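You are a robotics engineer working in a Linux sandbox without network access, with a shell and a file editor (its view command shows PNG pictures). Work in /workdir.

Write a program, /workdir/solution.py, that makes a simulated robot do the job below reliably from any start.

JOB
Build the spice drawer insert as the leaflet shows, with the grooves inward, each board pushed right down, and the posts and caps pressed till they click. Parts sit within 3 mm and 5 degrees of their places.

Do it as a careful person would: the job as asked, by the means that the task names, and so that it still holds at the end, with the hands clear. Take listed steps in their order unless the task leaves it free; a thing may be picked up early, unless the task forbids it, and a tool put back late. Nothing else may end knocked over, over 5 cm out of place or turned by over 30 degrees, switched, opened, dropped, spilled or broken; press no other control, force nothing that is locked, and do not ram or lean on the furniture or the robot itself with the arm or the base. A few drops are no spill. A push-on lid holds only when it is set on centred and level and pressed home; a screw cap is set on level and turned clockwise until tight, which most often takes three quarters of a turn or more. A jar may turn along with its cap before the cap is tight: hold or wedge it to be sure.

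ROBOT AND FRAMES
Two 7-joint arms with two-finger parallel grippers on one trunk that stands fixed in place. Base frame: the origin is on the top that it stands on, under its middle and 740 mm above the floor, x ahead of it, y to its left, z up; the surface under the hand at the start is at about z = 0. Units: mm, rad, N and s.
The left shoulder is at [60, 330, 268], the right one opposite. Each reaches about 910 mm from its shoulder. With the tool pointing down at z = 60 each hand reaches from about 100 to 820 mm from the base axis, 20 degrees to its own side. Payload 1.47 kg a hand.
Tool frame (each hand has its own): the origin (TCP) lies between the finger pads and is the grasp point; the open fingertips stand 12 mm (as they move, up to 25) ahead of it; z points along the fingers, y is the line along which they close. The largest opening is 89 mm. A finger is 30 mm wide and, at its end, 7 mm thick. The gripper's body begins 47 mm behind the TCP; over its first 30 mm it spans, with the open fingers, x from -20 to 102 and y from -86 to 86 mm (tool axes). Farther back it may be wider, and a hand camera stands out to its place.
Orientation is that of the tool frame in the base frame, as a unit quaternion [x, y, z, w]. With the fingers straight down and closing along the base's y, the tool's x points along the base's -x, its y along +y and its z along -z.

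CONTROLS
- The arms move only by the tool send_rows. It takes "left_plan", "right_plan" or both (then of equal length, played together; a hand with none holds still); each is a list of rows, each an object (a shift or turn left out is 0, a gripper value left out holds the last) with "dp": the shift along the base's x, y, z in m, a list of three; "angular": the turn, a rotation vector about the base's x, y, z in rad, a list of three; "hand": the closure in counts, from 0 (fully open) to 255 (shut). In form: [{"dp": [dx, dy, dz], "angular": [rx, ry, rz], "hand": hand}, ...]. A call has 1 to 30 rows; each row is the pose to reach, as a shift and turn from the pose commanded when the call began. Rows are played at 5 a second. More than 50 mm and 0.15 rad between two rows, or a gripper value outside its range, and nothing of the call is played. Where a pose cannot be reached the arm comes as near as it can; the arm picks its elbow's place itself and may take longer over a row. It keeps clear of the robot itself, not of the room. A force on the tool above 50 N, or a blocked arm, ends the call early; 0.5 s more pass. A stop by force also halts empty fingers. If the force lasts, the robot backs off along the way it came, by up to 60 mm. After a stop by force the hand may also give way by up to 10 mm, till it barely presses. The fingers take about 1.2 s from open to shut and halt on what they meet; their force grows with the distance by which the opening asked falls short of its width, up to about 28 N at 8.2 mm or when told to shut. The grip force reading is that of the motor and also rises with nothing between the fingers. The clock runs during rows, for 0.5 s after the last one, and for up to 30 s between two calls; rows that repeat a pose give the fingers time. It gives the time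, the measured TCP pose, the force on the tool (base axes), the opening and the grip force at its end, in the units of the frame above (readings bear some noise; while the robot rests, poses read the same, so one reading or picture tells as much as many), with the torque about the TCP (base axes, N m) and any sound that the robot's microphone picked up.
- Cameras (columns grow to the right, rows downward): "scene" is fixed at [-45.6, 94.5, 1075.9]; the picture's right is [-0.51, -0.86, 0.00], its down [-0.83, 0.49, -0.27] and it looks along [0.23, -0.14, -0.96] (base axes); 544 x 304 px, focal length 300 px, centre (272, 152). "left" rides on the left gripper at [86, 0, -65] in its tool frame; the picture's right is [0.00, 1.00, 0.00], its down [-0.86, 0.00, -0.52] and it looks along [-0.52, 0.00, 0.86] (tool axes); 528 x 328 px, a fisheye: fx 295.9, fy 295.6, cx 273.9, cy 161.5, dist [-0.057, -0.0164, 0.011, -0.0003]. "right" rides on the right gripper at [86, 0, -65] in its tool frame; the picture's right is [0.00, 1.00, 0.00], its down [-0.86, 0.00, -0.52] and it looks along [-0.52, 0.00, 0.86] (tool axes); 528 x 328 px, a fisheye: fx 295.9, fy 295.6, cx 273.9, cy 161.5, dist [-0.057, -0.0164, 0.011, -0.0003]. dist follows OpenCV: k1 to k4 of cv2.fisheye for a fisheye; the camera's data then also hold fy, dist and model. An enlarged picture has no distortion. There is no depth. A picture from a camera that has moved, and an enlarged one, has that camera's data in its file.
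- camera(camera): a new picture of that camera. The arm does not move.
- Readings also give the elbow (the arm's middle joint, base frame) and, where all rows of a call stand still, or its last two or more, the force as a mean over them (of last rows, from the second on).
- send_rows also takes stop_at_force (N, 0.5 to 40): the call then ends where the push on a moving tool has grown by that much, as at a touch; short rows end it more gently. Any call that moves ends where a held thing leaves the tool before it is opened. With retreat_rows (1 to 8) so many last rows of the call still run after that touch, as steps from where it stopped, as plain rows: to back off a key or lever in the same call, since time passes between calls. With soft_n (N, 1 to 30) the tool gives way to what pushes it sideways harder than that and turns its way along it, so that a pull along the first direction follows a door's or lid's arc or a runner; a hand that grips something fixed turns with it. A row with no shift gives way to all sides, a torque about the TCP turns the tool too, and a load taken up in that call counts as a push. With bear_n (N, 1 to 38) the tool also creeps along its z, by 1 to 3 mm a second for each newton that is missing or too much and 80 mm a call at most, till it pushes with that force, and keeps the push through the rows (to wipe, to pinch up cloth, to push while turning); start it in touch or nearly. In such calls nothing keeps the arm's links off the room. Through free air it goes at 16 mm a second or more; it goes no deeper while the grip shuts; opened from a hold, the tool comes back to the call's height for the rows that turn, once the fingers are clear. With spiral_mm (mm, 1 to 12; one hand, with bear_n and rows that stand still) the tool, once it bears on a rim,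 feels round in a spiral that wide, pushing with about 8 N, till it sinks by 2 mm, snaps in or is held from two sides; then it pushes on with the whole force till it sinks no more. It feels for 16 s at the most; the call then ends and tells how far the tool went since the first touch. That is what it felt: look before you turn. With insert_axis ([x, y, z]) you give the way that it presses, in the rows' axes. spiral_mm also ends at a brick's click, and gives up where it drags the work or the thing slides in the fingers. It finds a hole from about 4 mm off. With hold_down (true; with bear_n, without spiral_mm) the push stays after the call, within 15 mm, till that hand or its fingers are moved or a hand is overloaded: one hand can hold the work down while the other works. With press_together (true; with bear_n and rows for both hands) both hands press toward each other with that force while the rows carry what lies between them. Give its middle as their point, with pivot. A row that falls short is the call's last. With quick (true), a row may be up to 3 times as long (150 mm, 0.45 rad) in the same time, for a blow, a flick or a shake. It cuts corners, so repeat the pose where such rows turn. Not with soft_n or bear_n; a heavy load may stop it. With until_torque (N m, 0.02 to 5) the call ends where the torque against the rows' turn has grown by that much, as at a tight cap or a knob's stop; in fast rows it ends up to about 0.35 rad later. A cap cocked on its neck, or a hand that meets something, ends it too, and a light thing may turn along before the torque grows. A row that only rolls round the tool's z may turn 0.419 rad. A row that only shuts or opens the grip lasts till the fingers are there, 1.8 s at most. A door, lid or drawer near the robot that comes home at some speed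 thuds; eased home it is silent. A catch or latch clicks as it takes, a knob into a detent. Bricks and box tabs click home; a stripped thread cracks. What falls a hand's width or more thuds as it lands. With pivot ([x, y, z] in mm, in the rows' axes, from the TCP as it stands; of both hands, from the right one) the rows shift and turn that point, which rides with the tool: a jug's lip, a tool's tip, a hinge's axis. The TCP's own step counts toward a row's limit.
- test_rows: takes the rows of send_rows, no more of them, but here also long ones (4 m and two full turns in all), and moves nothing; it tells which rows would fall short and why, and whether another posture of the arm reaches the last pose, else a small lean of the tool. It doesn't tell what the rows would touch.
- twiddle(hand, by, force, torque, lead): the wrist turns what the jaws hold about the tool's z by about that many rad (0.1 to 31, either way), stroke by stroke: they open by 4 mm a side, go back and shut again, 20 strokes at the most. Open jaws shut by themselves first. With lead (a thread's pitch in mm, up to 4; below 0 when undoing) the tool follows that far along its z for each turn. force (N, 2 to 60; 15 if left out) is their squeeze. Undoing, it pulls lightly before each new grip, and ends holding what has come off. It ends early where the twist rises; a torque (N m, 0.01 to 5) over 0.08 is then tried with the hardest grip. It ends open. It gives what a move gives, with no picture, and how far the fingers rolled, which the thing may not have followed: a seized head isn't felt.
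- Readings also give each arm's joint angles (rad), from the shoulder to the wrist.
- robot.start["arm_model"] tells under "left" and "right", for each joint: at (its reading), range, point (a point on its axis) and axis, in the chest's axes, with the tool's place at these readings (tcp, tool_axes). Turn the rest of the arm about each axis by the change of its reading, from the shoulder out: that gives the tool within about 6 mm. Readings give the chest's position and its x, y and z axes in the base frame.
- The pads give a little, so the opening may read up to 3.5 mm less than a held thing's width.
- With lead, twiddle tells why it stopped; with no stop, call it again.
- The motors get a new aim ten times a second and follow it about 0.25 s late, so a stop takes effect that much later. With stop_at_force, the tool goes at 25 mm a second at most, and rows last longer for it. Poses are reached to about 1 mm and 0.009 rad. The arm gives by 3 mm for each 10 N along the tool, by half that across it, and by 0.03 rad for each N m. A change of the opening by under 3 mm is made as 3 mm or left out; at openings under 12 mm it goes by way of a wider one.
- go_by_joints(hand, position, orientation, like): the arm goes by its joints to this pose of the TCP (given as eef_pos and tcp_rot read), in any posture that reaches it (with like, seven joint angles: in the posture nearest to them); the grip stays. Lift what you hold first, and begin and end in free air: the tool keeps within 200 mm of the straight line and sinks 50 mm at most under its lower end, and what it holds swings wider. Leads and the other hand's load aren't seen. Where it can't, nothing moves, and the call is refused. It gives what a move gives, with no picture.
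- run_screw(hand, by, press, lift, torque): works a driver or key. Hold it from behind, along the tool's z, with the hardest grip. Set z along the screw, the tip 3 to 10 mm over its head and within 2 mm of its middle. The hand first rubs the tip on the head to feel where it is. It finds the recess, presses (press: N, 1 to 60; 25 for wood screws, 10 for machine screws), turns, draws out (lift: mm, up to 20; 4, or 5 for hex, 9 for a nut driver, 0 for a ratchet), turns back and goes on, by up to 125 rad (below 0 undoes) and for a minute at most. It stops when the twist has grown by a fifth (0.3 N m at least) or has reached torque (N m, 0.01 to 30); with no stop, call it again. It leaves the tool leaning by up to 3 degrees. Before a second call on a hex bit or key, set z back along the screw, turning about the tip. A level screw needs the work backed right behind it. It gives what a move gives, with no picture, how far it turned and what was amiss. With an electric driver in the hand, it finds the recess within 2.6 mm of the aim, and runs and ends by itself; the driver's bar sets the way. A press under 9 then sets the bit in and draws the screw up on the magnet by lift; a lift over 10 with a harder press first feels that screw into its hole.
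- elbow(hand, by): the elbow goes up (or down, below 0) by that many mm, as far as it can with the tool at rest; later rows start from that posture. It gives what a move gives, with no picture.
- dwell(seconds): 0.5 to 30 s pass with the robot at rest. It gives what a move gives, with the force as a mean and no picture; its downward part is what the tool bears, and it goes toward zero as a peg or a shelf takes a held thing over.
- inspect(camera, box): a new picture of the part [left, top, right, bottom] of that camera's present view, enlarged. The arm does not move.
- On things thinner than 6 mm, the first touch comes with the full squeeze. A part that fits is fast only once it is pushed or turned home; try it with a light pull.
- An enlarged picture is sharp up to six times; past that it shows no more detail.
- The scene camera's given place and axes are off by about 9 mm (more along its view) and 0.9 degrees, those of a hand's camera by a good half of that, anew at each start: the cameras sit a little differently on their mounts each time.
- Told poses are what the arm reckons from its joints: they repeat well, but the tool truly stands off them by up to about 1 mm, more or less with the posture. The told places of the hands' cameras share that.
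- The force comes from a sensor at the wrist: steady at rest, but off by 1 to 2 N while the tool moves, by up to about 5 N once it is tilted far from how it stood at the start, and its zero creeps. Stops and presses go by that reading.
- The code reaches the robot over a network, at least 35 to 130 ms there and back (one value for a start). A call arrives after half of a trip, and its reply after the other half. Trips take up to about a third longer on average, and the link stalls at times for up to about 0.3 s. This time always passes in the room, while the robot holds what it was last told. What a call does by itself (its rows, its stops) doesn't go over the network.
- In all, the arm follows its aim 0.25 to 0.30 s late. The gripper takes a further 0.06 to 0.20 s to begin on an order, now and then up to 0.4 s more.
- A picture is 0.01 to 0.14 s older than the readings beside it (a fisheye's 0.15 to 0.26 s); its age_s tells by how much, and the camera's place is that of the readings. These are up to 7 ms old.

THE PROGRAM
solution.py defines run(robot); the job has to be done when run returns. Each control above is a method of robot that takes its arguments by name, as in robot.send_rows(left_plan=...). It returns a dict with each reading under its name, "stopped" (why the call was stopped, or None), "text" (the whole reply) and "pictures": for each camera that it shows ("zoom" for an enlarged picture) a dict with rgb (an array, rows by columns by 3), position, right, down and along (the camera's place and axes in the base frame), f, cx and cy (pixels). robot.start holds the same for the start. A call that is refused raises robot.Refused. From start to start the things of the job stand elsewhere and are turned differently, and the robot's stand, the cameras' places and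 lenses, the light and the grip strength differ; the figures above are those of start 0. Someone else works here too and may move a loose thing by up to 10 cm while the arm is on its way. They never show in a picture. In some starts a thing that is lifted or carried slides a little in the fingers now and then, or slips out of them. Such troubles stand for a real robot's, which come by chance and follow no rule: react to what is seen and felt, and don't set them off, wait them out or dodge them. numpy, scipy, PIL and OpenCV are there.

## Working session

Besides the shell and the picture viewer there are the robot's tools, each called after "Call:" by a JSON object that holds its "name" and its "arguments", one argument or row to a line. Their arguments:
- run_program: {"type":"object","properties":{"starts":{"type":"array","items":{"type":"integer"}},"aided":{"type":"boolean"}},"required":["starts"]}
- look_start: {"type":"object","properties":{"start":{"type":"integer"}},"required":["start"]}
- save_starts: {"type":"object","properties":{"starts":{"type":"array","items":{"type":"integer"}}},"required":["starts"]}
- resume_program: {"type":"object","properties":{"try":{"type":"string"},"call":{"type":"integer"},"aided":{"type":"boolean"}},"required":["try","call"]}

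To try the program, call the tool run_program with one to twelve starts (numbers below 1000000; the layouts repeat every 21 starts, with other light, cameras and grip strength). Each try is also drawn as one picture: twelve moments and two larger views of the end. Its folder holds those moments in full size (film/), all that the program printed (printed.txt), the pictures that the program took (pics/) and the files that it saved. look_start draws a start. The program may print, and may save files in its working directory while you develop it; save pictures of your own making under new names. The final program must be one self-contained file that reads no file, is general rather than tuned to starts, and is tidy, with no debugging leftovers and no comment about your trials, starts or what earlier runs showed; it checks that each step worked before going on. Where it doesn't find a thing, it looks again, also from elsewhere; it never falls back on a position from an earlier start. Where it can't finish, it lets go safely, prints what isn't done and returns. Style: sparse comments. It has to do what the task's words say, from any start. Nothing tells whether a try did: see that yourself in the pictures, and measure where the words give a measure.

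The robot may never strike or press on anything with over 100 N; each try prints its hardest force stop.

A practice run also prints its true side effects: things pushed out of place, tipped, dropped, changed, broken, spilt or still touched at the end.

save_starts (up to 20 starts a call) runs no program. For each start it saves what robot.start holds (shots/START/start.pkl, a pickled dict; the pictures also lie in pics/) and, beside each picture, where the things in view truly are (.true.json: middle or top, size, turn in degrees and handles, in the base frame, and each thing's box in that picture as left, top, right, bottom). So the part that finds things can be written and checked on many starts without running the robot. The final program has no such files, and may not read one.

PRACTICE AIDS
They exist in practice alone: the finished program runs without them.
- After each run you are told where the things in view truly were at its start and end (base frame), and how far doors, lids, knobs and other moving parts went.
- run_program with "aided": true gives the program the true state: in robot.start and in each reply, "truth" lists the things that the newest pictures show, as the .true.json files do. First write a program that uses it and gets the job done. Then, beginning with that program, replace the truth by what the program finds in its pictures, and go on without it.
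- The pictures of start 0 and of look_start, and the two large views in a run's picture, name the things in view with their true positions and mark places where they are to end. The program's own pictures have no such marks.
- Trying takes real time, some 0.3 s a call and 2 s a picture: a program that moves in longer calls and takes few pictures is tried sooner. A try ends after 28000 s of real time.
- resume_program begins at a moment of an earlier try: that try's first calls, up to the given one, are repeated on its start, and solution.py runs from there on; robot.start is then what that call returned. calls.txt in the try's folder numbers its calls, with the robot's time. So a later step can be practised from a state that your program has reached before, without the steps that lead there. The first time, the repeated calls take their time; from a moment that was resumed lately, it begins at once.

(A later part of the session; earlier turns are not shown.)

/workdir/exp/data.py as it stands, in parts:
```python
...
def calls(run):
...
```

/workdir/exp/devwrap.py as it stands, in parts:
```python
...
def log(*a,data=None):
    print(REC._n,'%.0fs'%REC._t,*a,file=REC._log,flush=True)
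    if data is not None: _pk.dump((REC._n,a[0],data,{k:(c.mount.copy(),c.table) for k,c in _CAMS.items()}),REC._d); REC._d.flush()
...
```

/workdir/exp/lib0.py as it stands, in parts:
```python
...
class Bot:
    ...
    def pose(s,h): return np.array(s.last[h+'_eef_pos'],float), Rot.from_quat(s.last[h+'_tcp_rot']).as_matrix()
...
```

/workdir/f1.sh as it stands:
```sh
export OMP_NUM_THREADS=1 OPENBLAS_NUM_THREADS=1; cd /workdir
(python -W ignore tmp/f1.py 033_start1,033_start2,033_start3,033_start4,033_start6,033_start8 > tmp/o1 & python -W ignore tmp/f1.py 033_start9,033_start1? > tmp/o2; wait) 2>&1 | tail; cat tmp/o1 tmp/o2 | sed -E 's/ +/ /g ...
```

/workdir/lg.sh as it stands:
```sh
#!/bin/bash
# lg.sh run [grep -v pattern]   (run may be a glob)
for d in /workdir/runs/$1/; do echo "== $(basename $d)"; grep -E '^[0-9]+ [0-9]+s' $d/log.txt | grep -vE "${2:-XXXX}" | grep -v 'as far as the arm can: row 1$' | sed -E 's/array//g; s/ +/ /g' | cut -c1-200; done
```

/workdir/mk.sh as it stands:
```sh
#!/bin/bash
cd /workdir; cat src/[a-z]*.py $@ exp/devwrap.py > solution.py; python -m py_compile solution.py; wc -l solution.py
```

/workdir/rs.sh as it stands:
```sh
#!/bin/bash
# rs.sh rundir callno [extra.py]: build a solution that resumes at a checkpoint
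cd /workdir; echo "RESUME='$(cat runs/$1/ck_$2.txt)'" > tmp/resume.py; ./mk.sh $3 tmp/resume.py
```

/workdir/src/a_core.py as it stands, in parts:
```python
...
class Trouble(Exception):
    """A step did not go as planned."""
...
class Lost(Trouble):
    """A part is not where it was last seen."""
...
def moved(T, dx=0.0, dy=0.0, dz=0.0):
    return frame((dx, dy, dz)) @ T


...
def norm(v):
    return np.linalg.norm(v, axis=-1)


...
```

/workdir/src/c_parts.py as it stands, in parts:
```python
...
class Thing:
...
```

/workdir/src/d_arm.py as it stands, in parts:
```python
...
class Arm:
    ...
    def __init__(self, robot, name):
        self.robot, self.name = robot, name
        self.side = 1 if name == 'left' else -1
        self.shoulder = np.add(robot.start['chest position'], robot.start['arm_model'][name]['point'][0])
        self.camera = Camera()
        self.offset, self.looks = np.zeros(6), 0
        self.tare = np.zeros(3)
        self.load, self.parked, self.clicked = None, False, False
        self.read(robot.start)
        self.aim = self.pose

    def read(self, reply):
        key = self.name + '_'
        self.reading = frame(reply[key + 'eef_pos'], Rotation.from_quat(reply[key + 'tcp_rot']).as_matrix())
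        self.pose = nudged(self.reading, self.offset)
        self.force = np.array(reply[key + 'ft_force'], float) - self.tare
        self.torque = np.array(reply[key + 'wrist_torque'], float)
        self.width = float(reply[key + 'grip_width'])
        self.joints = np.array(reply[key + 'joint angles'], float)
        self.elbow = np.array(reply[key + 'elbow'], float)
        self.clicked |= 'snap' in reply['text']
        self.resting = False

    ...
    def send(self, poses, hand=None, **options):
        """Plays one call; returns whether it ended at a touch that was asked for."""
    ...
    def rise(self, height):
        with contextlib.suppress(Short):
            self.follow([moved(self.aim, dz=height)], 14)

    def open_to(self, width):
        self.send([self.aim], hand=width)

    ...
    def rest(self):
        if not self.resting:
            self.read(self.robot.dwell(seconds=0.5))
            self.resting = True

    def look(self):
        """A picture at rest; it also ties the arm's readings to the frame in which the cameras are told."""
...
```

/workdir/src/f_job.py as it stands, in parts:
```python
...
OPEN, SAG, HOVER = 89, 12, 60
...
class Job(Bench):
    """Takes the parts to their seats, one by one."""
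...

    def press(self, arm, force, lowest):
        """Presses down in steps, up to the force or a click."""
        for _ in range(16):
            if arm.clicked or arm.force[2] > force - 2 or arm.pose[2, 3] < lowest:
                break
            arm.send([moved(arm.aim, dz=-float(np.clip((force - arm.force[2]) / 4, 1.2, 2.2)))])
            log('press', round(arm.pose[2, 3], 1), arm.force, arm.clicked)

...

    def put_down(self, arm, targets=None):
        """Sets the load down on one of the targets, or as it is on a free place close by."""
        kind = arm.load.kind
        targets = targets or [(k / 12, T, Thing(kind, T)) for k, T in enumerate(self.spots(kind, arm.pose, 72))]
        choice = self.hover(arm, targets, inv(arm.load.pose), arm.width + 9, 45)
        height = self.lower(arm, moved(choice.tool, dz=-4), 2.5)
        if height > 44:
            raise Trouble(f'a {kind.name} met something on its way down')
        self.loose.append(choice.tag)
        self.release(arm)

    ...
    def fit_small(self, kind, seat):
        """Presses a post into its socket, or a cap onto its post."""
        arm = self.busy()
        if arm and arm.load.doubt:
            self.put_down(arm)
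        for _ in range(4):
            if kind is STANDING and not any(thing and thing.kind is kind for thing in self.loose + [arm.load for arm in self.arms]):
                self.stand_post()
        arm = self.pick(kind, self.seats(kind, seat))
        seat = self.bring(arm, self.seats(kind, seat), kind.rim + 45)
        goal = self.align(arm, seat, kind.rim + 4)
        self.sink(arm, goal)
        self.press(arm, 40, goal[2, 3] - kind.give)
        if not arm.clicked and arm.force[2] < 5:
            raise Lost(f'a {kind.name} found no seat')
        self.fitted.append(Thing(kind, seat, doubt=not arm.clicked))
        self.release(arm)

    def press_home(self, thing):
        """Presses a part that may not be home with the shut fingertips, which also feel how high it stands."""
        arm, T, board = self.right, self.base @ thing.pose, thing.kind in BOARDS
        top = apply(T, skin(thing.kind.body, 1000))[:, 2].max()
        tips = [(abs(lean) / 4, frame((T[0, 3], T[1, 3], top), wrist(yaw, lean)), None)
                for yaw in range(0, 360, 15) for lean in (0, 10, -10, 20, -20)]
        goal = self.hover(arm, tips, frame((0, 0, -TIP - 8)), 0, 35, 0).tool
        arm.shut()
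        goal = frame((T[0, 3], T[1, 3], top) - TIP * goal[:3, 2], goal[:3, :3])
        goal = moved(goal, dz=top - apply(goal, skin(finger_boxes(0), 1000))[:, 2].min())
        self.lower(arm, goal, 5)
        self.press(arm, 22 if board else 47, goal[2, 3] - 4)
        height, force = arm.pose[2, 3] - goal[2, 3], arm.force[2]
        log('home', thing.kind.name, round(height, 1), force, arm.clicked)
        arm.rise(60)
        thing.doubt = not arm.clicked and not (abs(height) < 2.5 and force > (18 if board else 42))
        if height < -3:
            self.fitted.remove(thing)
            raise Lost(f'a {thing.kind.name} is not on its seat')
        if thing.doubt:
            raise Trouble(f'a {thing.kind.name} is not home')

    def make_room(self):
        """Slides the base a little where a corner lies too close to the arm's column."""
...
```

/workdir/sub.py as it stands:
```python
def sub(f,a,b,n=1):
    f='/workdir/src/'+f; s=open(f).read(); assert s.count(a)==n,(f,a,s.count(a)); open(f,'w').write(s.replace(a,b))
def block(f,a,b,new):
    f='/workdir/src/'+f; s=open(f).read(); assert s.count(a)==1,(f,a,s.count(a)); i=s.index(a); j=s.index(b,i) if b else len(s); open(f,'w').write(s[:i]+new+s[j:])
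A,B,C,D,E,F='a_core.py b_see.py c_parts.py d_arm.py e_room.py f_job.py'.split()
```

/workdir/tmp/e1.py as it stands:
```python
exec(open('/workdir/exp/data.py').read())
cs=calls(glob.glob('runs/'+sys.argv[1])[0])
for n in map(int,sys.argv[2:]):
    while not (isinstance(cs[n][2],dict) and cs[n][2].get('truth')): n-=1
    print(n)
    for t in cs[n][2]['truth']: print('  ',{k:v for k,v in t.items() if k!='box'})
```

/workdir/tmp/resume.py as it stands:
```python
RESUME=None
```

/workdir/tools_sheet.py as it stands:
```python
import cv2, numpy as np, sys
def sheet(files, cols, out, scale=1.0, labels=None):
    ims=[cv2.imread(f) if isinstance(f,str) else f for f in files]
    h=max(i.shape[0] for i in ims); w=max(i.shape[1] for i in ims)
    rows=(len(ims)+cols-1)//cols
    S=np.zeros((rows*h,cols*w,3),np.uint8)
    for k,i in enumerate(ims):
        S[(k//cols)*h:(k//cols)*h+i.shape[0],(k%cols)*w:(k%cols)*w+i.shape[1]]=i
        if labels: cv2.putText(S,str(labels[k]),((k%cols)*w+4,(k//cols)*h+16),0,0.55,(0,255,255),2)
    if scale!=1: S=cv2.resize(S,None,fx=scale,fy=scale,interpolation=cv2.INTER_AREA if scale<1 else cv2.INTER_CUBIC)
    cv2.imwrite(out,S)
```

```bash
cd /workdir && cat > exp/x_snap.py <<'EOF'

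def _build(job):
    arm=job.right
    def st(tag):
        log(tag,arm.pose[:3,3],arm.force,arm.torque,arm.clicked)
    def truth():
        arm.look()
        for t in REC._truth:
            if 'post' in t['name'] and norm(np.array(t['centre'][:2])-arm.pose[:2,3])<30: log('   truth',t['centre'],t['yaw'],t['tilt'],t['foot_top_z'])
    arm.rest(); st('start')
    arm.aim=arm.pose
    truth()
    for k in range(12):
        side=np.clip(arm.force[:2]/2.5,-1.2,1.2)*(np.abs(arm.force[:2])>2)
        arm.send([moved(arm.aim,*side,-1.2)]); st('down %s'%side)
        if arm.clicked: break
        if k%3==2: truth()
    truth()
Job.build=_build
Job.finish=lambda job: None
EOF
./rs.sh 033_start12 151 exp/x_snap.py
```

```text
1902 solution.py
```

Call:
{"name": "resume_program", "arguments": {
  "try": "033_start12",
  "call": 190,
  "aided": true
}}

```text
start 12: the program ran to its end; ended at 265 s after 15 calls; force stops 0; side effects: sp post1 is still touched; picture: runs/035_start12/film.png
truly, at the start (base frame, mm): insert base middle [292.0, -177.0, 6.0], turned -104.0 degrees; long side middle [360.0, 55.0, 28.0], turned 0.0 degrees; short side middle [325.0, -380.0, 28.0], turned 0.0 degrees; long divider middle [360.0, 125.0, 25.0], turned 0.0 degrees; long side middle [360.0, 20.0, 28.0], turned 0.0 degrees; short side middle [325.0, -415.0, 28.0], turned -180.0 degrees; long divider middle [360.0, 90.0, 25.0], turned 0.0 degrees; short divider middle [325.0, -450.0, 25.0], turned 0.0 degrees; short divider middle [325.0, -485.0, 25.0], turned 0.0 degrees; short divider middle [325.0, -520.0, 25.0], turned 0.0 degrees; corner post middle [175.0, 250.0, 11.0], turned 27.0 degrees; post cap middle [253.0, -636.0, 8.0], turned -73.0 degrees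; corner post middle [310.0, 190.0, 39.0], turned -90.0 degrees; post cap middle [413.0, -680.0, 8.0], turned 82.0 degrees; corner post middle [299.0, 291.0, 11.0], turned -71.0 degrees; post cap middle [515.0, -584.0, 8.0], turned 178.0 degrees
truly, at the end (base frame, mm): insert base middle [327.0, -171.0, 6.0], turned -100.0 degrees; long side middle [360.0, 55.0, 28.0], turned 0.0 degrees; short side middle [325.0, -380.0, 28.0], turned 0.0 degrees; long divider middle [360.0, 125.0, 25.0], turned 0.0 degrees; long side middle [360.0, 20.0, 28.0], turned 0.0 degrees; short side middle [325.0, -415.0, 28.0], turned -180.0 degrees; long divider middle [360.0, 90.0, 25.0], turned 0.0 degrees; short divider middle [325.0, -450.0, 25.0], turned 0.0 degrees; short divider middle [325.0, -485.0, 25.0], turned 0.0 degrees; short divider middle [325.0, -520.0, 25.0], turned 0.0 degrees; corner post middle [175.0, 250.0, 11.0], turned 27.0 degrees; corner post middle [256.0, -22.0, 39.0], turned -100.0 degrees; post cap middle [413.0, -680.0, 8.0], turned 82.0 degrees; corner post middle [299.0, 291.0, 11.0], turned -71.0 degrees; corner post middle [472.0, 255.0, 11.0], turned -157.0 degrees; spice insert leaflet middle [594.0, -216.0, 133.0], turned -93.0 degrees
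```

```bash
cd /workdir && ./lg.sh 035_start12
```

```text
== 035_start12
152 255s start [256.81 -20.09 61.78] [-1.6 -6.4 15.6] [-0.27 0.19 -0.02] False
153 255s truth [256.0, -21.0, 40.0] -100.0 1 [2.0, 77.0]
154 256s down [-0. -1.2] [257.11 -20.22 61.66] [-4.1 -6.3 20.5] [-0.27 0.3 -0.02] False
155 257s down [-1.2 -1.2] [257.01 -20.52 61.66] [-2.5 -4.3 21.3] [-0.18 0.25 -0.01] False
156 258s down [-1. -1.2] [256.81 -20.62 61.66] [-1.1 -3.4 22.3] [-0.2 0.14 -0.01] False
158 259s truth [256.0, -21.0, 40.0] -100.0 0 [2.0, 77.0]
159 260s down [-0. -1.2] [256.59 -21.03 61.72] [-0.8 -2.6 23.8] [-0.18 0.18 -0.01] False
160 261s down [-0. -1.04] [256.79 -21.23 61.72] [-2.7 -1.7 25.9] [-0.08 0.25 -0.01] False
161 262s down [-1.08 -0. ] [256.59 -21.03 61.52] [-1.8 -2.8 27.7] [-0.08 0.22 -0.01] False
163 263s truth [256.0, -21.0, 39.0] -100.0 0 [2.0, 77.0]
164 264s heard: snap
164 264s down [-0. -0.96] [256.64 -21.34 59.59] [-1. -0.9 26.3] [ 0.03 0.29 -0.02] True
166 265s truth [256.0, -22.0, 39.0] -100.0 0 [1.0, 76.0]
166 265s real 25 s, cpu 0 s
```

```bash
cd /workdir && ./lg.sh 032_start5 | sed -n '/STEP 13/,$p' | grep -E "STEP|snap|home|lower|SETB|plan|rub" | cut -c1-130; python tmp/e1.py 032_start5 1400 2>&1 | tail -3; python - <<'EOF'
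exec(open('/workdir/exp/data.py').read())
cs=calls('runs/032_start5')
for n in range(len(cs)-1,900,-1):
    if isinstance(cs[n][2],dict) and cs[n][2].get('truth') and cs[n][0]=='camera':
        print(n,[(t['name'][-3:],[int(c) for c in t['centre']],t['tilt'],t['foot_top_z']) for t in cs[n][2]['truth'] if 'cap' in t['name'] and t['centre'][2]>60 and t['centre'][2]<80])
EOF
```

```text
976 1210s STEP 13 cap
978 1210s plan right cap 0 [0. 0.5 0. ] [ 64. -638.] [90. -0.] [-97. -0.]
1000 1241s lower 2.9 [ 0.2 -0.5 1.7] [ 0.09 0.01 -0.01] False
1004 1245s heard: snap
1007 1249s STEP 14 cap
1009 1249s plan right cap 0 [2.5 0.5 0. ] [ 447. -534.] [180. -30.] [173. -30.]
1030 1275s lower 6.7 [-0.1 -0.4 0.2] [ 0.07 0. -0.03] False
1031 1279s rub 1.2 2.7 [-0.2 0. -0.1]
1032 1280s lower 2.3 [-0.4 -0.4 1. ] [ 0.09 0.01 -0.04] False
1043 1292s STEP 15 cap
1049 1299s lower 1.9 [ 0.5 -0.5 0.9] [ 0.09 0.05 -0.01] False
1054 1304s heard: snap
1054 1304s home cap 0.5 29.8 True
1055 1306s STEP 15 cap
1057 1306s plan right cap 0 [0. 0.5 0. ] [ 250. -636.] [90. -0.] [-172. -0.]
1082 1336s lower 2.3 [-0.3 -0.7 0.8] [ 0.07 -0.01 -0.01] False
1086 1339s heard: snap
1089 1343s STEP 16 cap
1091 1343s plan right cap 0 [0. 0.9 0. ] [ 170. -554.] [180. -0.] [-142. -0.]
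1113 1371s lower 2.2 [-0.6 -1.2 0.6] [ 0.15 -0.02 -0.01] False
1121 1378s heard: snap
    while not (isinstance(cs[n][2],dict) and cs[n][2].get('truth')): n-=1
                          ~~^^^
IndexError: list index out of range
1112 [('cap', [230, -26, 76], 0, [68.0, 83.0]), ('cap', [385, -318, 76], 0, [68.0, 83.0])]
1108 [('cap', [230, -26, 76], 0, [68.0, 83.0]), ('cap', [385, -318, 76], 0, [68.0, 83.0])]
1095 [('cap', [385, -318, 76], 0, [68.0, 83.0])]
1081 [('cap', [230, -26, 76], 0, [68.0, 83.0])]
1078 [('cap', [230, -26, 76], 0, [68.0, 83.0])]
1074 [('cap', [230, -26, 76], 0, [68.0, 83.0])]
1062 [('cap', [230, -26, 76], 0, [68.0, 83.0])]
1029 []
1025 [('cap', [230, -26, 76], 0, [68.0, 83.0])]
1013 [('cap', [230, -26, 76], 0, [68.0, 83.0])]
999 []
995 []
982 []
949 []
945 []
934 []
```

```bash
cd /workdir && ./lg.sh 032_start5 | tail -22 | cut -c1-130; ./lg.sh 032_start5 | sed -n '/STEP 13/,/STEP 14/p' | grep -E "align|track|press|held" | cut -c1-130;  grep -h "track" runs/03[23]*/log.txt | awk '{print $3, ($4=="not")}' | sort | uniq -c
```

```text
1089 1343s STEP 16 cap
1091 1343s plan right cap 0 [0. 0.9 0. ] [ 170. -554.] [180. -0.] [-142. -0.]
1096 1348s examine cap 1 (([ 0.02, -0.1 , 0. ]), 0.0)
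1101 1355s grip cap 26.4 [-0.22 -0.02 -0.22] [-0.1 -0.7 0.1]
1108 1364s held cap [2 1 0] yaw -13 tilt 0
1108 1364s track [-0.72 -0.49 0. ] 0.23 0.82
1108 1364s align [ -1.23 -0.2 -40.72] [1.26 1.14 7.4 ]
1112 1369s held cap [2 1 0] yaw -12 tilt 0
1112 1369s track [0.04 0.27 0. ] -0.04 0.8
1112 1369s align [ 0.04 0.32 -0.07] [ 0.66 1.38 -1.86]
1113 1371s lower 2.2 [-0.6 -1.2 0.6] [ 0.15 -0.02 -0.01] False
1114 1372s press 95.7 [-2.1 -2.3 4.5] False
1115 1372s press 95.6 [-4. -3.8 9. ] False
1116 1373s press 95.6 [-6. -5.3 13.7] False
1117 1374s press 95.4 [-8.7 -7.8 20.2] False
1118 1375s press 94.2 [-8. -6.9 20.6] False
1119 1376s press 94.1 [-9.3 -7.2 23.9] False
1120 1377s press 93.1 [-8. -8.1 25.7] False
1121 1378s heard: snap
1121 1378s press 92.6 [-11.3 -10.3 31.6] True
1123 1381s heard: pop
1128 1390s real 1959 s, cpu 40 s
995 1235s held cap [1 1 0] yaw -4 tilt 0
995 1235s track [-0.21 0.23 0. ] -0.11 0.96
995 1235s align [ 0.77 0.08 -41.15] [ 2.46 -3.98 1.99]
999 1240s held cap [1 2 0] yaw -4 tilt 0
999 1240s track [-0.05 -0.31 0. ] 0.04 0.98
999 1240s align [-0.21 -0.69 -0.46] [ 2.55 -4.04 2.62]
1001 1242s press 96.4 [-0.4 -0.9 4.6] False
1002 1243s press 96.4 [-2.5 -4.5 10.6] False
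1003 1244s press 96.4 [-1.2 -5.5 14.6] False
1004 1245s press 95.1 [-2.5 -8.3 19.9] True
    591 track 0
     14 track: 1
```

```bash
cd /workdir && cat runs/0[23]*/log.txt | grep heard | sed -E 's/^[0-9]+ [0-9]+s +//' | sort | uniq -c; grep -B6 -A1 "pop" runs/0[23]*/log.txt | cut -c1-140 | head -60; python - <<'EOF'
exec(open('/workdir/exp/data.py').read())
cs=calls('runs/032_start5')
for n in (1121,1122,1123,1124):
    print(n,cs[n][0],str(cs[n][1])[:230],cs[n][2]['right_eef_pos'],cs[n][2]['right_ft_force'],cs[n][2]['right_grip_width'])
print(cs[1123][2]['text'][:900])
EOF
```

```text
      1 heard: pop
    213 heard: snap
      3 heard: thud
runs/032_start5/log.txt-1117 1374s press 95.4 [-8.7 -7.8 20.2] False
runs/032_start5/log.txt-1118 1375s press 94.2 [-8.  -6.9 20.6] False
runs/032_start5/log.txt-1119 1376s press 94.1 [-9.3 -7.2 23.9] False
runs/032_start5/log.txt-1120 1377s press 93.1 [-8.  -8.1 25.7] False
runs/032_start5/log.txt-1121 1378s     heard: snap
runs/032_start5/log.txt-1121 1378s press 92.6 [-11.3 -10.3  31.6] True
runs/032_start5/log.txt:1123 1381s     heard: pop
runs/032_start5/log.txt-1128 1390s real 1959 s, cpu 40 s
1121 send_rows {'right_plan': [{'dp': [0.0, 0.0, -0.0022000000000000027], 'angular': [0.0, 0.0, 0.0]}]} [418.9, -49.4, 92.6] [-11.3, -10.3, 31.6] 26.4
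1122 send_rows {'right_plan': [{'dp': [0.0, 0.0, 0.005519999999999996], 'angular': [0.0, 0.0, 0.0]}]} [418.8, -49.4, 92.6] [-5.4, -6.2, 18.8] 26.4
1123 send_rows {'right_plan': [{'dp': [0.0, 0.0, 0.0], 'angular': [0.0, 0.0, 0.0], 'hand': 151}]} [418.7, -49.2, 93.4] [-0.1, -0.7, 0.1] 36.3
1124 send_rows {'right_plan': [{'dp': [0.0, 0.0, 0.014], 'angular': [0.0, 0.0, 0.0]}, {'dp': [0.0, 0.0, 0.028], 'angular': [0.0, 0.0, 0.0]}, {'dp': [0.0, 0.0, 0.042], 'angular': [0.0, 0.0, 0.0]}, {'dp': [0.0, 0.0, 0.056], 'angular': [0.0, 0.0, 0 [417.9, -50.5, 153.7] [-0.1, -0.9, -0.4] 36.3
t: 1380.8
left_eef_pos: [290.0, 509.4, 329.7]
left_tcp_rot: [0.908, -0.419, 0.0, -0.001]
left_ft_force: [-0.3, 0.0, -0.3]
left_mean force: [-0.46, -0.11, -0.34]
left_wrist_torque: [0.01, -0.04, -0.04]
left_grip_width: 32.1
left_grip_force: 0.1
left_joint angles: [-0.29, -0.67, -0.258, 2.311, -0.161, 1.485, -1.346]
left_elbow: [-80.1, 301.9, 529.0]
right_eef_pos: [418.7, -49.2, 93.4]
right_tcp_rot: [0.945, 0.326, 0.004, 0.0]
right_ft_force: [-0.1, -0.7, 0.1]
right_mean force: [-0.14, -0.66, 0.12]
right_wrist_torque: [0.1, -0.02, -0.02]
right_grip_width: 36.3
right_grip_force: 0.0
right_joint angles: [1.143, 0.173, -0.482, 2.279, 0.122, 0.705, -0.091]
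right_elbow: [122.0, -253.0, 548.9]
right joints allow a turn about the tool's z of: [3.84, -2.967]
chest position: [0.1, -0.1, 268.1]
chest axes: [[1.0, 0.0, 0.0], [0.0, 1.0, 0.0], [0.0, 0.0, 1.0]]
heard: pop
```

```bash
cd /workdir && cat > tmp/ed1.py <<'EOF'
from sub import *
sub(D,"        self.tare = np.zeros(3)\n","")
sub(D,"np.array(reply[key + 'ft_force'], float) - self.tare","np.array(reply[key + 'ft_force'], float)")
sub(D,"        self.clicked |= 'snap' in reply['text']\n","""        snap, pop = (reply['text'].partition('heard')[2].rfind(sound) for sound in ('snap', 'pop'))
        self.clicked = self.clicked if snap == pop else snap > pop
""")
block(F,"    def press(self, arm, force, lowest):","    def put_down(",'''    def yielded(self, arm, dz):
        """Moves up or down a little, giving way to the side so that what is pressed stays upright."""
        side = np.clip(arm.force[:2] / 2.5, -1.2, 1.2) * (np.abs(arm.force[:2]) > 2)
        arm.send([moved(arm.aim, *side, dz)])

    def press(self, arm, force, lowest):
        """Presses down in steps, up to the force or a click."""
        for _ in range(20):
            if arm.clicked or arm.force[2] > force - 2 or arm.pose[2, 3] < lowest:
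                break
            self.yielded(arm, -np.clip((force - arm.force[2]) / 8, 1.2, 2.2))
            log('press', round(arm.pose[2, 3], 1), arm.force, arm.clicked)

    def release(self, arm):
        arm.load = None
        for _ in range(3):
            if arm.force[2] > 8:
                self.yielded(arm, (arm.force[2] - 3) / 5)
        arm.open_to(min(arm.width + 9.5, OPEN))
        arm.rise(70)

''')
sub(F,"""        self.fitted.append(Thing(kind, seat, doubt=not arm.clicked))
        self.release(arm)
""","""        self.fitted.append(Thing(kind, seat, doubt=3))
        self.release(arm)
        self.fitted[-1].doubt *= not arm.clicked
""")
sub(F,"""        thing.doubt = not arm.clicked and not (abs(height) < 2.5 and force > (18 if board else 42))
        if height < -3:
            self.fitted.remove(thing)
            raise Lost(f'a {thing.kind.name} is not on its seat')
        if thing.doubt:
            raise Trouble(f'a {thing.kind.name} is not home')
""","""        if height < -3:
            self.fitted.remove(thing)
            raise Lost(f'a {thing.kind.name} is not on its seat')
        if not arm.clicked and (height > 2.5 or force < (18 if board else 42)):
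            raise Trouble(f'a {thing.kind.name} is not home')
        thing.doubt = 0 if arm.clicked else thing.doubt - 1
""")
EOF
PYTHONPATH=. python tmp/ed1.py; ./mk.sh; time bash f1.sh | cut -c1-170
```

```text
1888 solution.py
1 645 short side 19 s .64 [[.64, .64, .64, .65, .64], ''] [-1.7 -.9 .4] yaw 0 tilt 90/90 z45 3+4s
1 714 short side 23 s .53 [[.53, .43, .23, .19], ''] [-1.9 -.2 .7] yaw 0 tilt 1/0 z28 3+4s
1 784 long div 17 s .56 [[.56, .55, .55, .54, .18], [.7, 28.4]] [-1.1 -.6 -1.6] yaw 0 tilt 33/34 z36 3+6s
2 698 long div 26 s .44 [[.4, .42, .44, .44, .44], [74.1, 1.7]] [ .8 -1.1 -.5] yaw -0 tilt 75/76 z52 3+7s
2 769 long div 38 s .53 [[.49, .52, .52, .26, .46], [26.2, .7]] [ 1. -1.4 -.6] yaw -0 tilt 6/6 z33 4+8s
2 834 short div 28 s .69 [[.68, .69, .22, .25, .2], [.0, 61.1]] [-.6 .1 -1.5] yaw 0 tilt 89/90 z17 3+5s
3 602 long side 23 s .60 [[.6, .58, .58, .59, .6], ''] [ .3 -1.2 . ] yaw 0 tilt 89/90 z16 3+5s
3 667 short side 23 s .54 [[.53, .53, .5, .5, .51], ''] [ .1 -.8 -1. ] yaw -0 tilt 18/18 z35 3+4s
3 722 short side NONE [[.22, .19, .14, .2, .18], '']
4 727 short side 20 s .39 [[.39, .17, .24, .18], ''] [ .5 -3.4 -6.7] yaw -0 tilt 58/41 z33 3+4s
4 797 long div 43 s .54 [[.54, .54, -.13, .41, -.21], [9.4, .0]] [-.5 .4 .4] yaw -0 tilt 0/0 z25 3+6s
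4 863 long div 14 s .62 [[.61, .61, .6, .51, .62], [79.0, .8]] [ .1 .3 -.5] yaw -0 tilt 88/90 z17 3+6s
6 1063 short div 7 s .77 [[.76, .77, .31, .29, -.3], [73.8, .2]] [ .6 -.3 -1.5] yaw -0 tilt 90/90 z17 2+3s
8 651 long side 26 s .55 [[.53, .55, .55, .54, .53], ''] [ .1 .8 -.4] yaw 0 tilt 89/90 z16 3+6s
8 716 short side 11 s .53 [[.53, .53, .53, .53, .18], ''] [ 1. 1.3 -.6] yaw 0 tilt 89/90 z24 2+3s
8 787 short side 20 s .52 [[.51, .52, .52, .44, .22], ''] [ 1.1 .8 -.8] yaw -0 tilt 0/0 z28 3+4s
11 582 short side 35 s .55 [[.55, .55, .55, .23, .18], ''] [ .7 .5 -.3] yaw -0 tilt 1/0 z28 3+3s
11 648 long div 25 s .57 [[.56, .57, .56, .56], [66.6, .0]] [-1. .2 -1.2] yaw -0 tilt 90/90 z70 3+7s
11 714 long div 36 s .58 [[.58, .58, .58, .58, .58], [.6, 65.7]] [-.7 .2 -.3] yaw -0 tilt 67/68 z22 4+6s
12 791 long div 30 s .51 [[.5, .5, .5, .5, .49], [13.7, 1.2]] [ 1.3 .9 -.4] yaw 0 tilt 15/14 z68 3+7s
12 846 short div NONE [[.21, .2, .18, .19, .11], [2.7, 3.1]]
12 903 short div 5 s .30 [[.21, .18, .21, .12, .3], [.7, .3]] [ 7.8 639.4 7. ] yaw -0 tilt 37/0 z25 3+2s
17 926 short div 25 s .47 [[.47, .47, .46, .41, .27], [11.1, .5]] [ .7 -1.4 -.3] yaw -0 tilt 2/2 z89 3+5s
17 981 short div NONE [[.2, .26, .13, .19, .12], [4.3, 1.7]]
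18 1055 short div 16 s .62 [[.62, .61, .28, .25, .19], [11.3, .8]] [-1.2 -1. -.5] yaw 0 tilt 0/0 z25 3+5s
19 672 long div 29 s .53 [[.53, .4, .26, .45, .04], [11.4, .7]] [-.6 -.1 .6] yaw 0 tilt 0/0 z25 3+6s
19 738 long div 29 s .57 [[.57, .57, .51, .43, .22], [13.3, 4.8]] [-.7 -.2 -.3] yaw 1 tilt 0/0 z25 2+6s
19 803 short div 12 s .43 [[.43, .43, .43, .41, .38], [37.4, 1.3]] [ .7 -.4 -.1] yaw -0 tilt 104/105 z47 2+4s
9 574 long side 31 s .49 [[.49, .48, .47, .48, .21], ''] [-.4 -2.6 -2.2] yaw 0 tilt 1/0 z28 3+5s
9 639 short side 29 s .60 [[.6, .6, .6, .59, .24], ''] [-.3 -2.4 .3] yaw 1 tilt 86/93 z51 3+4s
9 710 short side 27 s .49 [[.49, .49, .49, .49, .43], ''] [-. -1.3 .7] yaw 0 tilt 1/0 z28 3+4s
real	2m7.776s
user	3m47.429s
sys	0m2.228s
```

```bash
cd /workdir && cat runs/03[23]*/printed.txt | sort | uniq -c | sort -rn | cut -c1-150; grep -h GIVER -B3 runs/033*/log.txt | grep -E "GIVER|out of" | sed -E 's/array//g; s/ +/ /g' | cut -c1-170 | head -24; ./lg.sh 032_start15 | tail -12 | cut -c1-150; python tmp/e1.py 032_start15 500 2>/dev/null| grep post | cut -c1-150
```

```text
     11 setback: a short divider stuck on its way down
     10 setback: no post can be taken
      8 setback: no short divider can be taken
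      8 setback: no cap can be taken
      8 setback: a long side is not home
      7 the insert is built
      7 setback: a post slipped out of the fingers
      4 setback: there is no clear way
      4 setback: the fingers did not close on a post
      4 not fitted: 1 x short divider, 4 x cap
      3 setback: a short divider slipped out of the fingers
      3 setback: a long divider stuck on its way down
      3 not fitted: 1 x long side, 2 x short side, 2 x long divider, 3 x short divider, 4 x cap
      2 setback: the fingers did not close on a cap
      2 setback: stopped in row 12 (left hand): the arm was blocked (arm near the robot's body); the commanded pose is now the measured one
      2 setback: a short side slipped out of the fingers
      2 setback: a post met something above its seat
      2 setback: a post is not where it was
      2 setback: a long side slipped out of the fingers
      2 not fitted: 2 x long divider, 3 x short divider, 4 x cap
      2 not fitted: 1 x short side, 2 x long divider, 3 x short divider, 4 x cap
      1 setback: a post did not go in
      1 setback: a board did not enter its grooves
      1 not fitted: 2 x short side, 2 x long divider, 3 x short divider, 4 x cap
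      1 not fitted: 2 x short divider, 4 x cap
      1 not fitted: 2 x long side, 2 x short side, 2 x long divider, 3 x short divider, 4 x cap
      1 not fitted: 1 x post, 2 x long side, 2 x short side, 2 x long divider, 3 x short divider, 4 x cap
      1 not fitted: 1 x long divider, 3 x short divider, 4 x cap
      1 not fitted: 1 x cap
      1 gave up: no short divider can be taken
      1 gave up: no post can be taken
      1 gave up: no cap can be taken
      1 gave up: a short divider slipped out of the fingers
      1 gave up: a long side is not home
111 162s left hand out of reach, approached as far as the arm can: row 1
111 162s GIVER left 270 (([ 0.2 , 0.92, -0.42]), ([-0. , 0.01, -0. ])) [ 3.06 -1.58 -1.78 2.52 -0.2 -1.39 0.12] [356.1 303.9 254. ] [ 0.3 -0.4 -0.1]
113 171s GIVER right 270 (([ 1.01, 0.86, -0.4 ]), ([-0. , -0. , 0.01])) [-1.28 -0.92 2.24 2.49 0.11 -1.5 -0.9 ] [ 26. -76. 420.2] [ 2.5 -0.1 -0.8]
118 182s left hand out of reach, approached as far as the arm can: row 1
118 182s GIVER left 90 (([ 0.48, 0.39, -0.44]), ([-0., 0., -0.])) [-1.87 -0.65 2.91 2.48 0.03 -1.54 -1.43] [136. 124.9 469.9] [0. 1. 1.5]
173 151s GIVER right 270 (([-0.19, -0.32, -0.17]), ([-0., 0., 0.])) [-1.24 -0.95 2.2 2.49 0.13 -1.5 -0.85] [ 16. -74.1 413.1] [-1. -0.1 0.7]
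110 153s GIVER left 270 (([ 0.22, -0.11, 0.52]), ([ 0.01, 0. , -0. ])) [-0.33 0.41 1.33 2.57 3.07 1.07 -1.94] [198. 323. 531.] [-0.4 -0.1 -0.4]
110 156s GIVER right 90 (([-0.65, 0.21, -0.21]), ([-0.01, -0. , -0. ])) [-0.39 0.55 1.39 2.57 3.06 1.07 -2.08] [ 228. -343.1 513. ] [-0.1 -1.9 1.2]
112 155s GIVER right 90 (([ 0.23, -0.42, 0.17]), ([-0., -0., -0.])) [-0.37 0.51 1.37 2.57 3.05 1.07 -2.04] [ 220.9 -337.9 517.9] [-0.5 0.4 -0.4]
121 169s left hand out of reach, approached as far as the arm can: row 1
121 169s GIVER left 90 (([-0.3 , 0.4 , 0.26]), ([ 0., 0., -0.])) [ 3.06 -1.57 -1.78 2.52 -0.19 -1.39 -3.01] [356.1 303. 257.9] [ 1.4 0.9 -0.4]
123 173s GIVER right 270 (([ 0.06, 0.28, -0.87]), ([-0., 0., 0.])) [-1.28 -0.91 2.25 2.49 0.12 -1.51 -0.91] [ 28. -76.9 422.1] [ 2.6 -1.3 -0.2]
111 153s left hand out of reach, approached as far as the arm can: row 7 (row 7: the arm would meet the robot's body; short by 3.0 mm and 0.0 rad)
115 162s GIVER left 90 (([-1.47, 0.58, -1.72]), ([0. , 0.01, 0. ])) [ 1.23 0.64 -0.18 2.48 0.03 -1.54 -1.46] [140.9 128. 471.8] [-4.4 -3. -4.8]
113 163s GIVER left 90 (([ 1.14, -0.1 , -0.2 ]), ([ 0. , 0.01, -0. ])) [ 2.48 0.5 -1.36 2.57 -3.06 1.07 2.02] [-26. 197.1 520.1] [-0.5 -0.5 0.4]
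113 159s GIVER right 90 (([0.33, 0.31, 0.05]), ([ 0. , 0.01, -0.01])) [-0.38 0.55 1.37 2.57 3.05 1.07 -2.06] [ 230. -342.1 512. ] [0.4 1. 0.7]
438 621s STEP 3 post
438 621s SETBACK no post can be taken
472 674s base [0.42 0.03 0. ] 0.1 [1.0]
472 674s loose [('capC', 4), ('long dividerB', 2), ('long sideB', 2), ('postL', 1), ('short dividerB', 3), ('short sideB', 2)]
472 674s STEP 3 post
476 692s SETBACK no post can be taken
506 729s base [-0.08 -0.12 0. ] -0.0 [1.0]
506 729s loose [('capC', 4), ('long dividerB', 2), ('long sideB', 2), ('postL', 1), ('short dividerB', 3), ('short sideB', 2)]
506 729s STEP 3 post
506 729s SETBACK no post can be taken
506 729s TROUBLE no post can be taken
510 750s real 943 s, cpu 127 s
   {'name': 'corner post', 'centre': [393.0, -297.0, 39.0], 'size': [22.0, 22.0, 75.0], 'yaw': 3.0, 'tilt': 0, 'foot_top_z': [1.0, 76.0]}
   {'name': 'post cap', 'centre': [139.0, -464.0, 8.0], 'size': [27.0, 27.0, 15.0], 'yaw': 74.0, 'tilt': 0, 'foot_top_z': [0.0, 15.0]}
   {'name': 'corner post', 'centre': [78.0, 230.0, 11.0], 'size': [22.0, 22.0, 75.0], 'yaw': -48.0, 'tilt': 90, 'foot_top_z': [0.0, 22.0]}
   {'name': 'post cap', 'centre': [222.0, -695.0, 8.0], 'size': [27.0, 27.0, 15.0], 'yaw': 154.0, 'tilt': 0, 'foot_top_z': [0.0, 15.0]}
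   {'name': 'corner post', 'centre': [203.0, -306.0, 39.0], 'size': [22.0, 22.0, 75.0], 'yaw': 93.0, 'tilt': 0, 'foot_top_z': [1.0, 76.0]}
   {'name': 'post cap', 'centre': [301.0, -651.0, 8.0], 'size': [27.0, 27.0, 15.0], 'yaw': 103.0, 'tilt': 0, 'foot_top_z': [0.0, 15.0]}
```

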